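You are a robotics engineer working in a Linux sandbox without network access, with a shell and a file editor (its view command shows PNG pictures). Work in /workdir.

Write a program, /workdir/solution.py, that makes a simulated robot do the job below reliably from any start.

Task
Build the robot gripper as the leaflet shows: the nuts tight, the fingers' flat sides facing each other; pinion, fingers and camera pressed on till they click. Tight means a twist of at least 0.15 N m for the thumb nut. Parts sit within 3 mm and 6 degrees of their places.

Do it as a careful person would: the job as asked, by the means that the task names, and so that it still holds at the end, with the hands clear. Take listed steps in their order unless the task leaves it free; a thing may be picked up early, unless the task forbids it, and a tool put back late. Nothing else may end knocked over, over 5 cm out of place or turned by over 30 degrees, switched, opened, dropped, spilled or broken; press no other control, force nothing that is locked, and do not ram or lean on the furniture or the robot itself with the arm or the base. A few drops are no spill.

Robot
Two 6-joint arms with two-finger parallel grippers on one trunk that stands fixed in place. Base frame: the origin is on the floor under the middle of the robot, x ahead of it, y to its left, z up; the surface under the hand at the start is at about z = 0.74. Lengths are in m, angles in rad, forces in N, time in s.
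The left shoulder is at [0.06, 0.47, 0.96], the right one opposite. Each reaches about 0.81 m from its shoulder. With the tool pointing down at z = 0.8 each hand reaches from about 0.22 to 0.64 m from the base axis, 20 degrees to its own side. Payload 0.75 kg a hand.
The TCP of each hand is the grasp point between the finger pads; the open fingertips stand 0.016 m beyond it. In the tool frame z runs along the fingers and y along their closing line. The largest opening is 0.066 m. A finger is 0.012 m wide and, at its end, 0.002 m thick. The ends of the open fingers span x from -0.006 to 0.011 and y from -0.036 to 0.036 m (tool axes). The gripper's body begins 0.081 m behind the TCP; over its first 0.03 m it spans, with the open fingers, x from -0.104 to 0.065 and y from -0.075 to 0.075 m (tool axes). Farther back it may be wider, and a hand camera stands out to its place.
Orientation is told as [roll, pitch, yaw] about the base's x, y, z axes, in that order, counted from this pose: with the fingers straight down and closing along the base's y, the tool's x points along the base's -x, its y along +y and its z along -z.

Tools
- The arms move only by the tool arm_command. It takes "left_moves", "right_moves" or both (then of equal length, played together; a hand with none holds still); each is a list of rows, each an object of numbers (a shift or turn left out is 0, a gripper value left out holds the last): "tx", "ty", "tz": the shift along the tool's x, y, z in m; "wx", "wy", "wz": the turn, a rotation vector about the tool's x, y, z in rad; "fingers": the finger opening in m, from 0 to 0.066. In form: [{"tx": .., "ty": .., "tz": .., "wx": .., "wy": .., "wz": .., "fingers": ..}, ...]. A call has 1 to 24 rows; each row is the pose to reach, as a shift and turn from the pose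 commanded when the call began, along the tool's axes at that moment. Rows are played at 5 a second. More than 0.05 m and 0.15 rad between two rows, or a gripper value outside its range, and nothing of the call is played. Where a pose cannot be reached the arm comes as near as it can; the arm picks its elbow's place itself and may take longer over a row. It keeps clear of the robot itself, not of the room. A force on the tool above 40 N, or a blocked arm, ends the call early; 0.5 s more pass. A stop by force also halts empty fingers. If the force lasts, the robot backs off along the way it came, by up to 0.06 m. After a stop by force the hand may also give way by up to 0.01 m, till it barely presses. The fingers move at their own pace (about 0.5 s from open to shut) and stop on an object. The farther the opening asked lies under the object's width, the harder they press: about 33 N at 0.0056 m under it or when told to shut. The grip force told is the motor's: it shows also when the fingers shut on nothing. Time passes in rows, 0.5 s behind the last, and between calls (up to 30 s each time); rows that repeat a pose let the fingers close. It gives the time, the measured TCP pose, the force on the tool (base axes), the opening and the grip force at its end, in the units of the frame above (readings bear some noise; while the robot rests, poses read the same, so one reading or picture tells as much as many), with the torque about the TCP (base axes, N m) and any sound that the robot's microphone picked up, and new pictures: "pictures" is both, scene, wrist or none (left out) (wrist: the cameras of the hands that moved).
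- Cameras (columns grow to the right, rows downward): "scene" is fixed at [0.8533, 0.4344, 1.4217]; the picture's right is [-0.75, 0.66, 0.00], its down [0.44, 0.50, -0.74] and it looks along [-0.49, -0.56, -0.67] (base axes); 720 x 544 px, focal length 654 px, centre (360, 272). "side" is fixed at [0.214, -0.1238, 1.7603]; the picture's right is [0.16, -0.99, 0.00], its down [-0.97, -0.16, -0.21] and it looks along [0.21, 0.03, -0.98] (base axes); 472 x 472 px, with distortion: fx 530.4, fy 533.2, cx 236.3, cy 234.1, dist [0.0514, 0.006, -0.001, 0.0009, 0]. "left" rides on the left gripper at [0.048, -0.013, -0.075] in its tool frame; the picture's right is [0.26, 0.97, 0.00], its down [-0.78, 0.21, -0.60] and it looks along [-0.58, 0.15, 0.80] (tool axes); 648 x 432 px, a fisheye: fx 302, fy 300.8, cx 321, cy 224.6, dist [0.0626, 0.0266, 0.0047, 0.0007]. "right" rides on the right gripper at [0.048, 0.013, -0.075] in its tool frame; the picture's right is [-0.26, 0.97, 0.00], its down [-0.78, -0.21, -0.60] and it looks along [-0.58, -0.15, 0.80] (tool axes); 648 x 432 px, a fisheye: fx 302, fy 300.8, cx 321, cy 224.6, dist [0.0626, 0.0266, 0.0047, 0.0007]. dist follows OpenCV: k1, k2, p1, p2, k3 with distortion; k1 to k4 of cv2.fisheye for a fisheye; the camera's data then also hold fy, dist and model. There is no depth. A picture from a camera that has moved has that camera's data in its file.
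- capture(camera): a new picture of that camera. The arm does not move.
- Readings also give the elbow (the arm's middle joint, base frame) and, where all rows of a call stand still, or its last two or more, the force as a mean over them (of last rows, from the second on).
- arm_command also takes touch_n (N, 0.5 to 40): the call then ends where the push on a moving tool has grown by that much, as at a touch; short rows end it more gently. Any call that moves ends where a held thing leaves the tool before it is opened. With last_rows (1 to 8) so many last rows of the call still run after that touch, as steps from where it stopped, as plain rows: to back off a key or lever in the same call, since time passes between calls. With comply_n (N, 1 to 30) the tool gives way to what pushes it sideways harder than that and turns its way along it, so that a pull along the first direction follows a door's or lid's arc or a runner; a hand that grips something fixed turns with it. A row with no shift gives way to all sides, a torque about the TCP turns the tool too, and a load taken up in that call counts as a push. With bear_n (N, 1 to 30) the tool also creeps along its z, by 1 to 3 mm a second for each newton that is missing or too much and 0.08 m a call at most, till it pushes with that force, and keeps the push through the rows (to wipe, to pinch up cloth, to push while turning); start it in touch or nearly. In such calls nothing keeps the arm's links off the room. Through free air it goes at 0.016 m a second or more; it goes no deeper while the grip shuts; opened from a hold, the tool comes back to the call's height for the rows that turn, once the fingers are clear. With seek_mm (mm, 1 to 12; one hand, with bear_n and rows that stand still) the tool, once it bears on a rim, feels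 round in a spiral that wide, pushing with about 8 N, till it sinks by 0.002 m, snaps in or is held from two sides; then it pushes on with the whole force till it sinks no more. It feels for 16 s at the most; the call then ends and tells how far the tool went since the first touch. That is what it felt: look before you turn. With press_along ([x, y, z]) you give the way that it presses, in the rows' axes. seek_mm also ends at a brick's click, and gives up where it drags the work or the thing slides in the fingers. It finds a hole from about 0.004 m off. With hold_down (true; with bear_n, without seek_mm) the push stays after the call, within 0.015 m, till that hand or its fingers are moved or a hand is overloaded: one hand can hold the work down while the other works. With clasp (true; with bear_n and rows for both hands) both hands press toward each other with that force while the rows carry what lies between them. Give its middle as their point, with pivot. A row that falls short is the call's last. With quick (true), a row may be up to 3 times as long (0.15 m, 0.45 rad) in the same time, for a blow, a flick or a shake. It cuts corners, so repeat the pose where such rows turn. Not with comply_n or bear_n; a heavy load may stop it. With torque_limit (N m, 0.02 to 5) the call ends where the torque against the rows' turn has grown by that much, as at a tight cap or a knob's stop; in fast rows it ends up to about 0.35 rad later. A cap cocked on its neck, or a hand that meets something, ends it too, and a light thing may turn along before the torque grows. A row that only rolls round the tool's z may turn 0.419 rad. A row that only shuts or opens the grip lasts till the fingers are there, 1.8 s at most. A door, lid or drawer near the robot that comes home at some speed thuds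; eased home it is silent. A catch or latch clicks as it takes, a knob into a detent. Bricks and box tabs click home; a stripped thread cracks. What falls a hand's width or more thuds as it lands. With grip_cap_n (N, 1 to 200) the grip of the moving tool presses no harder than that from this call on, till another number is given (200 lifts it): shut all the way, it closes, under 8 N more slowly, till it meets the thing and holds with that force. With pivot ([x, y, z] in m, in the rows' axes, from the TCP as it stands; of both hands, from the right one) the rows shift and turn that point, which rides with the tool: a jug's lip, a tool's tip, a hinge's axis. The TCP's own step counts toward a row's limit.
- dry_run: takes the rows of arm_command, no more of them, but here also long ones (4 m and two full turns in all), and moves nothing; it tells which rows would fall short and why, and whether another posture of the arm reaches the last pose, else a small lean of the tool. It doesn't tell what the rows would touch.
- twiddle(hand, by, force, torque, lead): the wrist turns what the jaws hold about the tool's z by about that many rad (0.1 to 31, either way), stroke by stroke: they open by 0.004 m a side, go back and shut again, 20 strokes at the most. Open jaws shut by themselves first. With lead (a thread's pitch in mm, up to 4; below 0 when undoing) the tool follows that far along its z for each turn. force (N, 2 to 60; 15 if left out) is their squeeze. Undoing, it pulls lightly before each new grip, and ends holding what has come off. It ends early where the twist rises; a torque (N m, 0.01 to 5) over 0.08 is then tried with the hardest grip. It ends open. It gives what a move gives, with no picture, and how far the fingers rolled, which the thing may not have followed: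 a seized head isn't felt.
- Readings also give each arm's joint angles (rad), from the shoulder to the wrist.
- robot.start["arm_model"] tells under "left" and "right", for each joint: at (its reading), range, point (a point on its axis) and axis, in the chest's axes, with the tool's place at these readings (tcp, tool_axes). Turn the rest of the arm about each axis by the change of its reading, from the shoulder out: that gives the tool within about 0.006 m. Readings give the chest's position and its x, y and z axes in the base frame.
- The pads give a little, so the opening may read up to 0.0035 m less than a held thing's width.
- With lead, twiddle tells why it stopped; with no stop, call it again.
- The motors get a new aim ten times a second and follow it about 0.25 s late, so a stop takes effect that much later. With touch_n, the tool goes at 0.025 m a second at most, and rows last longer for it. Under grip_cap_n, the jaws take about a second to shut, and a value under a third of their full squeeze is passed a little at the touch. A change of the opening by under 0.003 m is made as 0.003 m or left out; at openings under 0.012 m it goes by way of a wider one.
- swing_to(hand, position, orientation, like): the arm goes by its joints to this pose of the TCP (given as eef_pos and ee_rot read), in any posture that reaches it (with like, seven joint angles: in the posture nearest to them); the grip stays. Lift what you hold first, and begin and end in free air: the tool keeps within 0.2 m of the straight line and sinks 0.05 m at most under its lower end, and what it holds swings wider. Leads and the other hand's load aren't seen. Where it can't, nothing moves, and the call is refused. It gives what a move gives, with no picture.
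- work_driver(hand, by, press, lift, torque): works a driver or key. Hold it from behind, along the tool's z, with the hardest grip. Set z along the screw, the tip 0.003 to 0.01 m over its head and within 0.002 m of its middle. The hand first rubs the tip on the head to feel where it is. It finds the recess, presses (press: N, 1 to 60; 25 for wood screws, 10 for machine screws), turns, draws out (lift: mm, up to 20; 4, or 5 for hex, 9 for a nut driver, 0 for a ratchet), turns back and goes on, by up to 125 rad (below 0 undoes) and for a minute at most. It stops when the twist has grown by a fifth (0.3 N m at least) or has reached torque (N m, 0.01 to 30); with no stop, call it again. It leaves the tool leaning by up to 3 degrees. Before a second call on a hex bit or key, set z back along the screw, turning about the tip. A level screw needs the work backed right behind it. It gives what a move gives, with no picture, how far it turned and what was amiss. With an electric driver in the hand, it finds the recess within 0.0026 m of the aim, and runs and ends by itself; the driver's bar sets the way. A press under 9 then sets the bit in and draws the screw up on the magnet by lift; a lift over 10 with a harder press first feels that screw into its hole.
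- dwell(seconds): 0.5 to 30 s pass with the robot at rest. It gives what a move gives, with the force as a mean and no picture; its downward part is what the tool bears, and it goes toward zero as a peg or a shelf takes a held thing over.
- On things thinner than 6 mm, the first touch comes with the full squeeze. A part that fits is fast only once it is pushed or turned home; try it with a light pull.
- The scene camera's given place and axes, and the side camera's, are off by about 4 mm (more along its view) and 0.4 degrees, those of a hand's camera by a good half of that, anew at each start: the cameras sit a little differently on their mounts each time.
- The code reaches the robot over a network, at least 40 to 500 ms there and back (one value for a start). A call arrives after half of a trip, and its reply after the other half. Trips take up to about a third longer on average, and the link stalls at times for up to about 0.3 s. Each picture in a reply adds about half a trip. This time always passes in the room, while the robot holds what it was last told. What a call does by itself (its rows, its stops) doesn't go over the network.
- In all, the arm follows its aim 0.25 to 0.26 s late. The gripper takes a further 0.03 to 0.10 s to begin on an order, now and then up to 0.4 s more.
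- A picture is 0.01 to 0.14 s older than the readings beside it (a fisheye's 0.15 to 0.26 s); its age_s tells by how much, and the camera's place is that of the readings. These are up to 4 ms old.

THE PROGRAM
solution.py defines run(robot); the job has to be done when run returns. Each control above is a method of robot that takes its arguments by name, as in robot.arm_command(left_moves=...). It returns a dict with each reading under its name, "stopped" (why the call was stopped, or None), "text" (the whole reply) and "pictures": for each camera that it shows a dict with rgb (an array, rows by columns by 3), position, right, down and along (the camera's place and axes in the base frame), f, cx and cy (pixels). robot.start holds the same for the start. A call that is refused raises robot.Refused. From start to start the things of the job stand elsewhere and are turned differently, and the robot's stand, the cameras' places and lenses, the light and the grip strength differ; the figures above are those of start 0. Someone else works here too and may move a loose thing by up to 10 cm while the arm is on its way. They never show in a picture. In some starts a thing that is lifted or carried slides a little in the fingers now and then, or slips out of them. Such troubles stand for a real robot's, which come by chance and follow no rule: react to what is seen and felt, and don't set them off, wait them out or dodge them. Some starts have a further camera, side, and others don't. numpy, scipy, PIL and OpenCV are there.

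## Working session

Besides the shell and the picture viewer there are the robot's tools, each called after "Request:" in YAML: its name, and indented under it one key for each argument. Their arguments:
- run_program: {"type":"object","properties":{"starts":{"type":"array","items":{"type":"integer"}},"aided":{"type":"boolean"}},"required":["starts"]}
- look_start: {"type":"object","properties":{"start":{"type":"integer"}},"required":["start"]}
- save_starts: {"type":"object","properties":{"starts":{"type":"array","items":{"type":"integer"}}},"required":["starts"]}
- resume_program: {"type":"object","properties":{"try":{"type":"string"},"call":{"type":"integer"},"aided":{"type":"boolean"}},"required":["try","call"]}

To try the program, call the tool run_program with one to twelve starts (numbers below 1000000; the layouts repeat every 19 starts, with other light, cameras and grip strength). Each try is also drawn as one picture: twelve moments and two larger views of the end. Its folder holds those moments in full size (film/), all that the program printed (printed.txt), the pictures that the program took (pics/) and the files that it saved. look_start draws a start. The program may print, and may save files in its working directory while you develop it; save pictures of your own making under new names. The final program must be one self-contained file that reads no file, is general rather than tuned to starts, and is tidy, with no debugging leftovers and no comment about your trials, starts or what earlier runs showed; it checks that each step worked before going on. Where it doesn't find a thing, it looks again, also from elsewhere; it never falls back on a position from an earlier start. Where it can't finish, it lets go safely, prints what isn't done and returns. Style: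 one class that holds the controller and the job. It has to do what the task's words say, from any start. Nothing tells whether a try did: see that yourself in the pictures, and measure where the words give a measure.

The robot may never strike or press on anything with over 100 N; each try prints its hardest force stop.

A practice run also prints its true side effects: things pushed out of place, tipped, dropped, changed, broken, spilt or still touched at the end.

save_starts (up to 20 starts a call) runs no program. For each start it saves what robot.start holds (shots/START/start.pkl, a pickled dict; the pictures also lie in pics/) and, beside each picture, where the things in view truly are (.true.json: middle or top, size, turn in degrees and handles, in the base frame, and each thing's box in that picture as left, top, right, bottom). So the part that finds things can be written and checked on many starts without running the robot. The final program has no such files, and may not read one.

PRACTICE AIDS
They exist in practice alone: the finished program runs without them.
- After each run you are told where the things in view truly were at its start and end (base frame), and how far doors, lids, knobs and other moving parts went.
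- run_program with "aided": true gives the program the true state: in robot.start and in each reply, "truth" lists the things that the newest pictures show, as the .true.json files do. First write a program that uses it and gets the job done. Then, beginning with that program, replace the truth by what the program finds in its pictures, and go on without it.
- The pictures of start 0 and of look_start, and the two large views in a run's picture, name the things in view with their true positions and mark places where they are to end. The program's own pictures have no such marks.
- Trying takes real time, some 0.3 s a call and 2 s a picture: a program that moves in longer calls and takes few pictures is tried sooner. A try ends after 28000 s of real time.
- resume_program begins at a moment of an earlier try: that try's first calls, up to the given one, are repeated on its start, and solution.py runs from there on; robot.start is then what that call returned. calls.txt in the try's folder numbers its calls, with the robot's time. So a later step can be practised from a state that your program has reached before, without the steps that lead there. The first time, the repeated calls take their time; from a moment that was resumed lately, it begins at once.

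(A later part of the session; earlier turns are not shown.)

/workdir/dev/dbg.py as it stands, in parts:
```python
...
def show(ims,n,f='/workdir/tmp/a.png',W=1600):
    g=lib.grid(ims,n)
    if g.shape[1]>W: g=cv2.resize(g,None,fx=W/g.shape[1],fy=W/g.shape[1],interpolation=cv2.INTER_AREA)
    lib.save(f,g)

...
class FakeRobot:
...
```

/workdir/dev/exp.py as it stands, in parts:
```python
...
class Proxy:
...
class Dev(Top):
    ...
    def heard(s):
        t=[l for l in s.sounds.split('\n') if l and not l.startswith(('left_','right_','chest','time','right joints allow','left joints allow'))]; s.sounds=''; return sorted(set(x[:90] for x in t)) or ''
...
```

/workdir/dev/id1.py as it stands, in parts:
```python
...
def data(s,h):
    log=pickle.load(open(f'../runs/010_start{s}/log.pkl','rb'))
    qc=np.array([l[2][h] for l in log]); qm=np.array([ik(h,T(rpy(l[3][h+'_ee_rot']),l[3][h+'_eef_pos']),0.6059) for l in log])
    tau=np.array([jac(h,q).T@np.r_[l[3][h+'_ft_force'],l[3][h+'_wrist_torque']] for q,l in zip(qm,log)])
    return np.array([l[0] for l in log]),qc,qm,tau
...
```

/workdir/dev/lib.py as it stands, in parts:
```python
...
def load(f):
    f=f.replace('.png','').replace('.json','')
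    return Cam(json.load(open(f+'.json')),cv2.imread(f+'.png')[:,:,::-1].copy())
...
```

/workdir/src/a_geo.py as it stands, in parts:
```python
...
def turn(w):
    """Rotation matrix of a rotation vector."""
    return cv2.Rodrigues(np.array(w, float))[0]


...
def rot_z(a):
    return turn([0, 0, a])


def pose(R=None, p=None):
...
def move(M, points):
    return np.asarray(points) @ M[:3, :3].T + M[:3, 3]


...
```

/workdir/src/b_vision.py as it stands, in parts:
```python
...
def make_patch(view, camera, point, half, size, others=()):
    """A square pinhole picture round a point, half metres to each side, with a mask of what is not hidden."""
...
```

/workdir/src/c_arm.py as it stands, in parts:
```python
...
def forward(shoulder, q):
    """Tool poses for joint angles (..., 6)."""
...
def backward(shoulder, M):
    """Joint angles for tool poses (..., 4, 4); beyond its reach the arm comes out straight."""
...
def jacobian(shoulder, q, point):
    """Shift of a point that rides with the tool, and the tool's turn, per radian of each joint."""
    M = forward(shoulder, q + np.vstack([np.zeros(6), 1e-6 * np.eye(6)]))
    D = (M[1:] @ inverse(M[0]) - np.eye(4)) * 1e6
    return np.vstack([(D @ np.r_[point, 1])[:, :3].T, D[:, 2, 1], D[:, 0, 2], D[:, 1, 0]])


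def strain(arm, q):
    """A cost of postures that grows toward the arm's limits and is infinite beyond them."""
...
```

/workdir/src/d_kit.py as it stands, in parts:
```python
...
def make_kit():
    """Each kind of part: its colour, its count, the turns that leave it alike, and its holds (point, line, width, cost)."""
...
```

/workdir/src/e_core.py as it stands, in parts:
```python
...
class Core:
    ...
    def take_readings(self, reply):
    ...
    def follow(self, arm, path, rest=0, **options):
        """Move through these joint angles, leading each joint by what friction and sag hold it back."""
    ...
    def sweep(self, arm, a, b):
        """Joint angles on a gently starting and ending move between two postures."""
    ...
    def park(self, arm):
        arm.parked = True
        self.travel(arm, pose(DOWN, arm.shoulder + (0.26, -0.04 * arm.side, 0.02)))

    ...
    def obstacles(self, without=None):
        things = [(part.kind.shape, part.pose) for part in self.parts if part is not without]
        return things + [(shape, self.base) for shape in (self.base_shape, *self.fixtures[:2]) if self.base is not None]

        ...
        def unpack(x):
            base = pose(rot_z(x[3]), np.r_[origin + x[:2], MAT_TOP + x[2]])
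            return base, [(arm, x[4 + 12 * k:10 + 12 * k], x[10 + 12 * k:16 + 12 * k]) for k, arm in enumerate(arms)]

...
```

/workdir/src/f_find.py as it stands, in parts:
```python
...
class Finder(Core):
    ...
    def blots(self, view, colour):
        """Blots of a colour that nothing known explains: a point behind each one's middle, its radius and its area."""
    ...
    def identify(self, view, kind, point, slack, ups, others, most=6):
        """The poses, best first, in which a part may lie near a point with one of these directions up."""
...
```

```bash
cd /workdir
cat > solution.py <<'E'
import sys; sys.path.insert(0,'/workdir/dev')
from exp import *
def run(robot):
    c=Dev(Proxy(robot)); rng=np.random.default_rng(int(abs(robot.start['left_eef_pos'][0])*1e4)); out=[]
    for arm in c.arms: c.park(arm)
    for arm in c.arms:
        M=arm.aim
        c.take_readings(c.robot.swing_to(hand=arm.name,position=[float(v) for v in M[:3,3]],orientation=[float(v) for v in Rotation.from_matrix(M[:3,:3]@DOWN.T).as_euler('xyz')],like=c.reply[arm.name+'_joint angles']))
        n=0
        while n<20:
            p=rng.uniform((0.28,-0.1,0.88),(0.55,0.4,0.92))*(1,arm.side,1); w=rng.normal(size=3)*(0.4,0.4,0)
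            M=pose(turn(w)@rot_z(rng.uniform(-1.5,1.5))@DOWN,p); q=backward(arm.shoulder,M)
            if np.linalg.norm(w)>0.85 or not strain(arm,q)<0.3: continue
            n+=1; s=rng.choice([-1,1],6)
            for s in (s,-s):
                c.follow(arm,c.sweep(arm,arm.q,q-s*0.03)+[q-s*0.03*k/3 for k in (2,1,0)],rest=1); out.append((arm.side,q,s,c.lag(arm),arm.force))
        c.park(arm)
    pickle.dump(out,open('lag.pkl','wb')); print(c.heard())
E
```

```text
(no output)
```

Request:
run_program:
  starts: [3,6]

```text
start 3: the program ran to its end; ended at 262 s after 86 calls; force stops 0; side effects: none; picture: runs/032_start3/film.png
truly, at the start (base frame, m): servo middle [0.423, 0.075, 0.776], turned 177.0 degrees; rack track middle [0.33, 0.123, 0.758], turned -90.0 degrees; rack middle [0.326, -0.254, 0.763], turned 150.0 degrees; keeper strip middle [0.506, 0.165, 0.764], turned -90.0 degrees; fingertip pad middle [0.376, -0.324, 0.761], turned 41.0 degrees; rack middle [0.367, -0.158, 0.763], turned -1.0 degrees; keeper strip middle [0.552, 0.165, 0.764], turned -90.0 degrees; fingertip pad middle [0.558, -0.357, 0.761], turned -171.0 degrees; pinion middle [0.5, 0.284, 0.758], turned 6.0 degrees; finger middle [0.433, -0.205, 0.782], turned -90.0 degrees; finger middle [0.433, -0.26, 0.782], turned -90.0 degrees; thumb nut middle [0.314, -0.399, 0.758], turned -112.0 degrees; thumb nut middle [0.501, -0.162, 0.758], turned -11.0 degrees; thumb nut middle [0.369, -0.101, 0.758], turned -106.0 degrees; thumb nut middle [0.588, -0.21, 0.751], turned 119.0 degrees; wrist camera middle [0.461, 0.197, 0.771], turned -116.0 degrees
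truly, at the end (base frame, m): servo middle [0.423, 0.075, 0.776], turned 177.0 degrees; rack track middle [0.33, 0.123, 0.758], turned -90.0 degrees; rack middle [0.326, -0.254, 0.763], turned 150.0 degrees; keeper strip middle [0.506, 0.165, 0.764], turned -90.0 degrees; fingertip pad middle [0.376, -0.324, 0.761], turned 41.0 degrees; rack middle [0.367, -0.158, 0.763], turned -1.0 degrees; keeper strip middle [0.552, 0.165, 0.764], turned -90.0 degrees; fingertip pad middle [0.558, -0.357, 0.761], turned -171.0 degrees; pinion middle [0.5, 0.284, 0.758], turned 6.0 degrees; finger middle [0.433, -0.205, 0.782], turned -90.0 degrees; finger middle [0.433, -0.26, 0.782], turned -90.0 degrees; thumb nut middle [0.314, -0.399, 0.758], turned -112.0 degrees; thumb nut middle [0.501, -0.162, 0.758], turned -11.0 degrees; thumb nut middle [0.369, -0.101, 0.758], turned -106.0 degrees; thumb nut middle [0.588, -0.21, 0.751], turned 119.0 degrees; wrist camera middle [0.461, 0.197, 0.771], turned -116.0 degrees

start 6: the program ran to its end; ended at 248 s after 86 calls; force stops 0; side effects: none; picture: runs/032_start6/film.png
truly, at the start (base frame, m): servo middle [0.579, 0.176, 0.776], turned -25.0 degrees; rack track middle [0.413, 0.098, 0.758], turned -12.0 degrees; rack middle [0.415, -0.296, 0.763], turned 131.0 degrees; keeper strip middle [0.556, 0.065, 0.764], turned -90.0 degrees; fingertip pad middle [0.615, -0.402, 0.761], turned -179.0 degrees; rack middle [0.559, -0.379, 0.763], turned 84.0 degrees; keeper strip middle [0.602, 0.065, 0.764], turned -90.0 degrees; fingertip pad middle [0.496, -0.502, 0.761], turned 178.0 degrees; pinion middle [0.396, -0.065, 0.758], turned 19.0 degrees; finger middle [0.483, -0.305, 0.782], turned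 -90.0 degrees; finger middle [0.483, -0.36, 0.782], turned -90.0 degrees; thumb nut middle [0.611, -0.265, 0.758], turned 76.0 degrees; thumb nut middle [0.377, -0.357, 0.758], turned 143.0 degrees; thumb nut middle [0.432, -0.37, 0.758], turned 18.0 degrees; thumb nut middle [0.48, -0.259, 0.758], turned 56.0 degrees; wrist camera middle [0.433, -0.022, 0.771], turned 124.0 degrees
truly, at the end (base frame, m): servo middle [0.579, 0.176, 0.776], turned -25.0 degrees; rack track middle [0.413, 0.098, 0.758], turned -12.0 degrees; rack middle [0.415, -0.296, 0.763], turned 131.0 degrees; keeper strip middle [0.556, 0.065, 0.764], turned -90.0 degrees; fingertip pad middle [0.615, -0.402, 0.761], turned -179.0 degrees; rack middle [0.559, -0.379, 0.763], turned 84.0 degrees; keeper strip middle [0.602, 0.065, 0.764], turned -90.0 degrees; fingertip pad middle [0.496, -0.502, 0.761], turned 178.0 degrees; pinion middle [0.396, -0.065, 0.758], turned 19.0 degrees; finger middle [0.483, -0.305, 0.782], turned -90.0 degrees; finger middle [0.483, -0.36, 0.782], turned -90.0 degrees; thumb nut middle [0.611, -0.265, 0.758], turned 76.0 degrees; thumb nut middle [0.377, -0.357, 0.758], turned 143.0 degrees; thumb nut middle [0.432, -0.37, 0.758], turned 18.0 degrees; thumb nut middle [0.48, -0.259, 0.758], turned 56.0 degrees; wrist camera middle [0.433, -0.022, 0.771], turned 124.0 degrees
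```

```bash
cd /workdir; cat > dev/t_sag.py <<'E'
import sys; sys.path.insert(0,'/workdir/dev')
from dbg import *
D=[x for n in (3,6) for x in pickle.load(open(f'runs/032_start{n}/lag.pkl','rb'))]
side=np.array([d[0] for d in D]); q=np.array([d[1] for d in D]); s=np.array([d[2] for d in D]); L=np.array([d[3] for d in D])*1e3
def levers(q):
    M=forward(np.zeros(3),q); out=[]
    for p in (move(M,(0,0,-HAND)),move(M,(0,0,-HAND+0.1)),move(M,(0.1,0,-HAND))):
        out.append(jacobian(np.zeros(3),q,p)[2])
    out[1]=out[1]-out[0]; out[2]=out[2]-out[0]
    return np.array(out)
V=np.array([levers(x) for x in q])
for j in range(6):
    A=np.c_[V[:,:,j],s[:,j],s[:,j]*np.abs(V[:,0,j]+V[:,1,j]),np.ones(len(q))]
    for cols in ([0,1,2,3,4,5],[0,1,3]):
        x=np.linalg.lstsq(A[:,cols],L[:,j],rcond=1e-6)[0]; r=L[:,j]-A[:,cols]@x
        print(j,x.round(1),'res %.1f'%r.std(),'by arm/start',[round(r[k*40:k*40+40].mean(),1) for k in range(4)],'fr',[round((r*s[:,j])[k*40:k*40+40].mean(),1) for k in range(4)])
E
python dev/t_sag.py
```

```text
0 [-0.   0.  -0.   2.4  0.   0. ] res 1.8 by arm/start [np.float64(0.3), np.float64(-0.1), np.float64(0.1), np.float64(-0.4)] fr [np.float64(0.5), np.float64(-0.4), np.float64(-0.3), np.float64(0.2)]
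0 [0.  0.  2.4] res 1.8 by arm/start [np.float64(0.3), np.float64(-0.1), np.float64(0.1), np.float64(-0.4)] fr [np.float64(0.5), np.float64(-0.4), np.float64(-0.3), np.float64(0.2)]
1 [41.  23.1  7.1  1.  28.1  0.5] res 2.4 by arm/start [np.float64(0.5), np.float64(-0.4), np.float64(0.1), np.float64(-0.2)] fr [np.float64(0.1), np.float64(-0.1), np.float64(-0.3), np.float64(0.4)]
1 [39.1 20.8 13.3] res 3.2 by arm/start [np.float64(0.5), np.float64(-0.2), np.float64(-0.0), np.float64(-0.1)] fr [np.float64(0.3), np.float64(-0.5), np.float64(0.5), np.float64(-0.3)]
2 [ 54.6   4.  -13.9   8.6  -5.6   6.8] res 3.9 by arm/start [np.float64(-0.2), np.float64(0.1), np.float64(-0.1), np.float64(0.2)] fr [np.float64(-1.6), np.float64(0.7), np.float64(0.8), np.float64(0.1)]
2 [32.4 -2.7  7. ] res 4.0 by arm/start [np.float64(-0.3), np.float64(-0.1), np.float64(0.0), np.float64(0.4)] fr [np.float64(-1.6), np.float64(0.7), np.float64(0.8), np.float64(0.2)]
3 [-0.  80.1 -2.9  2.2 35.8 -0. ] res 2.8 by arm/start [np.float64(0.1), np.float64(-0.6), np.float64(0.1), np.float64(0.3)] fr [np.float64(-0.3), np.float64(0.5), np.float64(-0.4), np.float64(0.2)]
3 [-0.  81.   3.1] res 2.9 by arm/start [np.float64(-0.0), np.float64(-0.6), np.float64(0.0), np.float64(0.4)] fr [np.float64(-0.4), np.float64(0.3), np.float64(-0.2), np.float64(0.3)]
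4 [ -0.   58.7   4.    3.7 -17.7   0.4] res 3.3 by arm/start [np.float64(1.0), np.float64(-0.0), np.float64(-0.1), np.float64(-0.9)] fr [np.float64(-0.4), np.float64(0.5), np.float64(-0.5), np.float64(0.4)]
4 [ 0.  64.9  3.3] res 3.3 by arm/start [np.float64(1.7), np.float64(0.6), np.float64(0.4), np.float64(-0.4)] fr [np.float64(-0.3), np.float64(0.5), np.float64(-0.5), np.float64(0.4)]
5 [  0.   -0.  -24.2   2.7   0.    0. ] res 3.9 by arm/start [np.float64(0.2), np.float64(-0.4), np.float64(0.7), np.float64(-0.5)] fr [np.float64(0.4), np.float64(0.1), np.float64(0.2), np.float64(-0.7)]
5 [0.  0.  2.7] res 4.0 by arm/start [np.float64(0.1), np.float64(-0.5), np.float64(0.4), np.float64(-0.5)] fr [np.float64(0.4), np.float64(0.1), np.float64(0.2), np.float64(-0.7)]
```

```bash
cd /workdir
cat dev/t_close.py; cat > dev/t_pad.py <<'E'
import sys; sys.path.insert(0,'/workdir/dev')
from exp import *
out=[]
for n in (2,8,17,1,3,4,5,7,11,12,14,16):
    base,views,closes,truth=pickle.load(open(f'runs/014_start{n}/data.pkl','rb'))
    c=Dev(FakeRobot(n)); c.base=base; c.note=lambda *a:None; kind=c.kit['pad']
    for t,v,rt in closes:
        if t['name']!='fingertip pad': continue
        v=unpack(v); b=[b for b in c.blots(v,'black') if np.linalg.norm(b.point[:2]-t['centre'][:2])<0.03]
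        if not b: continue
        f=c.identify(v,kind,max(b,key=lambda b:b.area).point,0.012,kind.rests,c.obstacles())[0]
        if f.score>0.7: out.append((n,t,v,f.pose))
pickle.dump(out,open('tmp/pads.pkl','wb')); print(len(out))
E
python dev/t_pad.py; python - <<'E'
import sys; sys.path.insert(0,'/workdir/dev')
from exp import *
out=pickle.load(open('tmp/pads.pkl','rb')); sh=make_kit()['pad'].shape; ims=[]
for n,t,v,M in [o for o in out if o[1]['tilt']>45]+[o for o in out if o[1]['tilt']<45][::3]:
    p=make_patch(v,v.camera,move(M,sh.middle),0.018,200); im=np.clip(p.rgb*3,0,255).astype('u1')[::-1,::-1].copy(); cv2.putText(im,'%d t%d'%(n,t['tilt']),(2,12),0,0.45,(255,0,0)); ims.append(im)
show(ims,7)
E
```

```text
import sys; sys.path.insert(0,'/workdir/dev')
from dbg import *
from multiprocessing import Pool
cv2.setNumThreads(1)
kinds=sys.argv[1].split(',')
def job(r):
    n=int(r.split('start')[1]); c=Finder(FakeRobot(n)); c.base,S,C,T=pickle.load(open(r+'/data.pkl','rb')); out=[]
    for t,d,_ in C:
        k=c.kit[NAMES[t['name']]]
        if k.name not in kinds and kinds!=['all']: continue
        v=unpack(d); t0=time.process_time()
        H=c.identify(v,k,np.array(t['centre']),0.018,k.rests,c.known_things())
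        out.append((n,t,d,[(h.pose,h.score,h.support) for h in H],time.process_time()-t0))
    return out
if __name__=='__main__':
    R=sum(Pool(2).map(job,sorted(glob.glob('/workdir/runs/014_*'))),[])
    pickle.dump(R,open('/workdir/tmp/close.pkl','wb')); kit=make_kit()
    for name in kit:
        rows=[x for x in R if NAMES[x[1]['name']]==name]
        if not rows: continue
        k=kit[name]; good=[];bad=[];mar=[]
        for n,t,d,H,dt in rows:
            tl=lambda M:np.degrees(np.arccos(np.clip(M[2,2] if name not in('pad','keeper') else abs(M[2,2]),-1,1)))
            ok=abs(tl(H[0][0])-t['tilt'])<10
            if ok:
                good.append(H[0][1]); o=[h[1] for h in H if unlike(k,h[0],H[0][0])>0.5 and not(name=='pad' and unlike(k,h[0]@pose(rot_x(np.pi)),H[0][0])<0.5)]
                mar.append(H[0][1]-max(o+[0]))
            else: bad.append('%d:t%d->%d %.2f'%(n,t['tilt'],tl(H[0][0]),H[0][1]))
        print(name,len(rows),'%.2fs'%np.mean([x[4] for x in rows]),'score',np.percentile(good,[0,10,50]),'margin',np.percentile(mar,[0,10,50]),bad)
46
```

View /workdir/tmp/a.png

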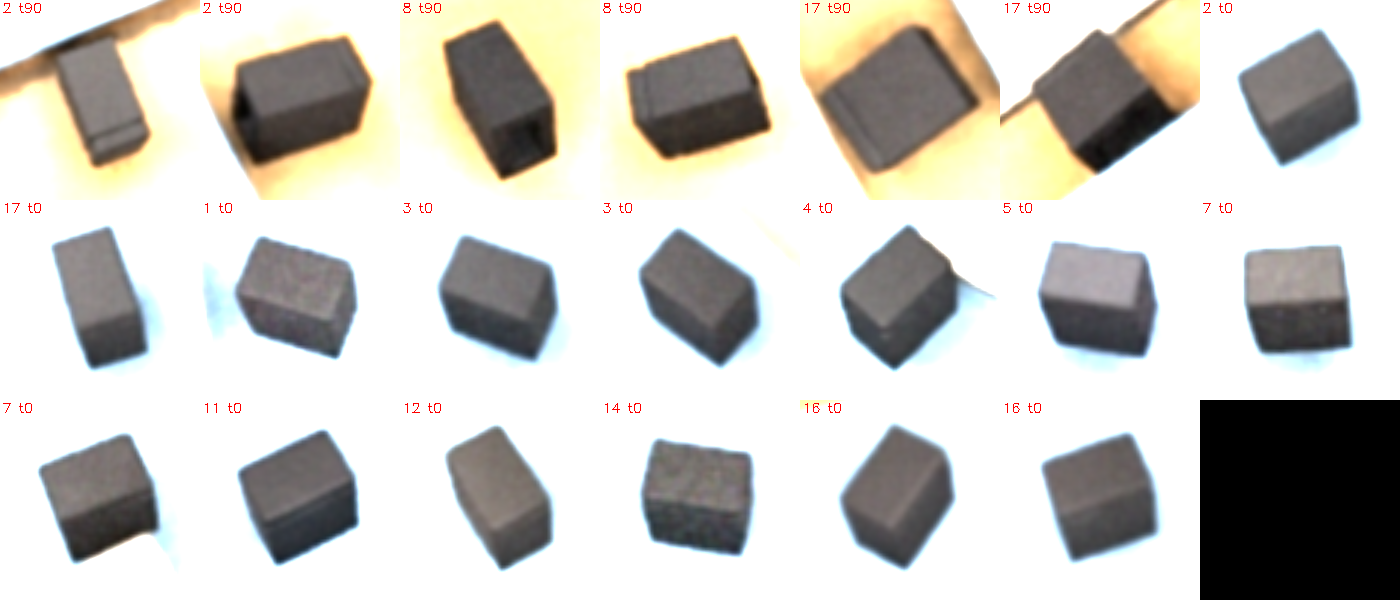

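```bash
cd /workdir; ls; wc -l src/*.py dev/*.py
```

```text
dev
pics
runs
shots
solution.py
src
start0
tmp
   229 src/a_geo.py
   220 src/b_vision.py
   112 src/c_arm.py
   215 src/d_kit.py
   341 src/e_core.py
   211 src/f_find.py
   115 src/g_plan.py
   110 src/h_hand.py
    78 src/i_fit.py
    40 dev/ba0.py
    21 dev/cal.py
    17 dev/cal2.py
    26 dev/cal3.py
    21 dev/cal4.py
    26 dev/col1.py
    27 dev/col2.py
    11 dev/crops.py
    48 dev/dbg.py
    55 dev/dims.py
    71 dev/exp.py
    18 dev/f1.py
    20 dev/f2.py
    29 dev/f3.py
    21 dev/f4.py
    26 dev/fg0.py
    25 dev/fg1.py
    55 dev/fg2.py
    16 dev/fg3.py
    10 dev/fx.py
   288 dev/geo.py
    24 dev/id1.py
    16 dev/lf.py
   150 dev/lib.py
    37 dev/parts.py
    15 dev/plot.py
    15 dev/sheet.py
    29 dev/t_close.py
    28 dev/t_dim.py
    12 dev/t_hold.py
    19 dev/t_mount.py
    13 dev/t_pad.py
    33 dev/t_plan.py
    16 dev/t_sag.py
    10 dev/t_show.py
    20 dev/t_stock.py
    13 dev/t_z.py
    20 dev/top.py
  2972 total
```

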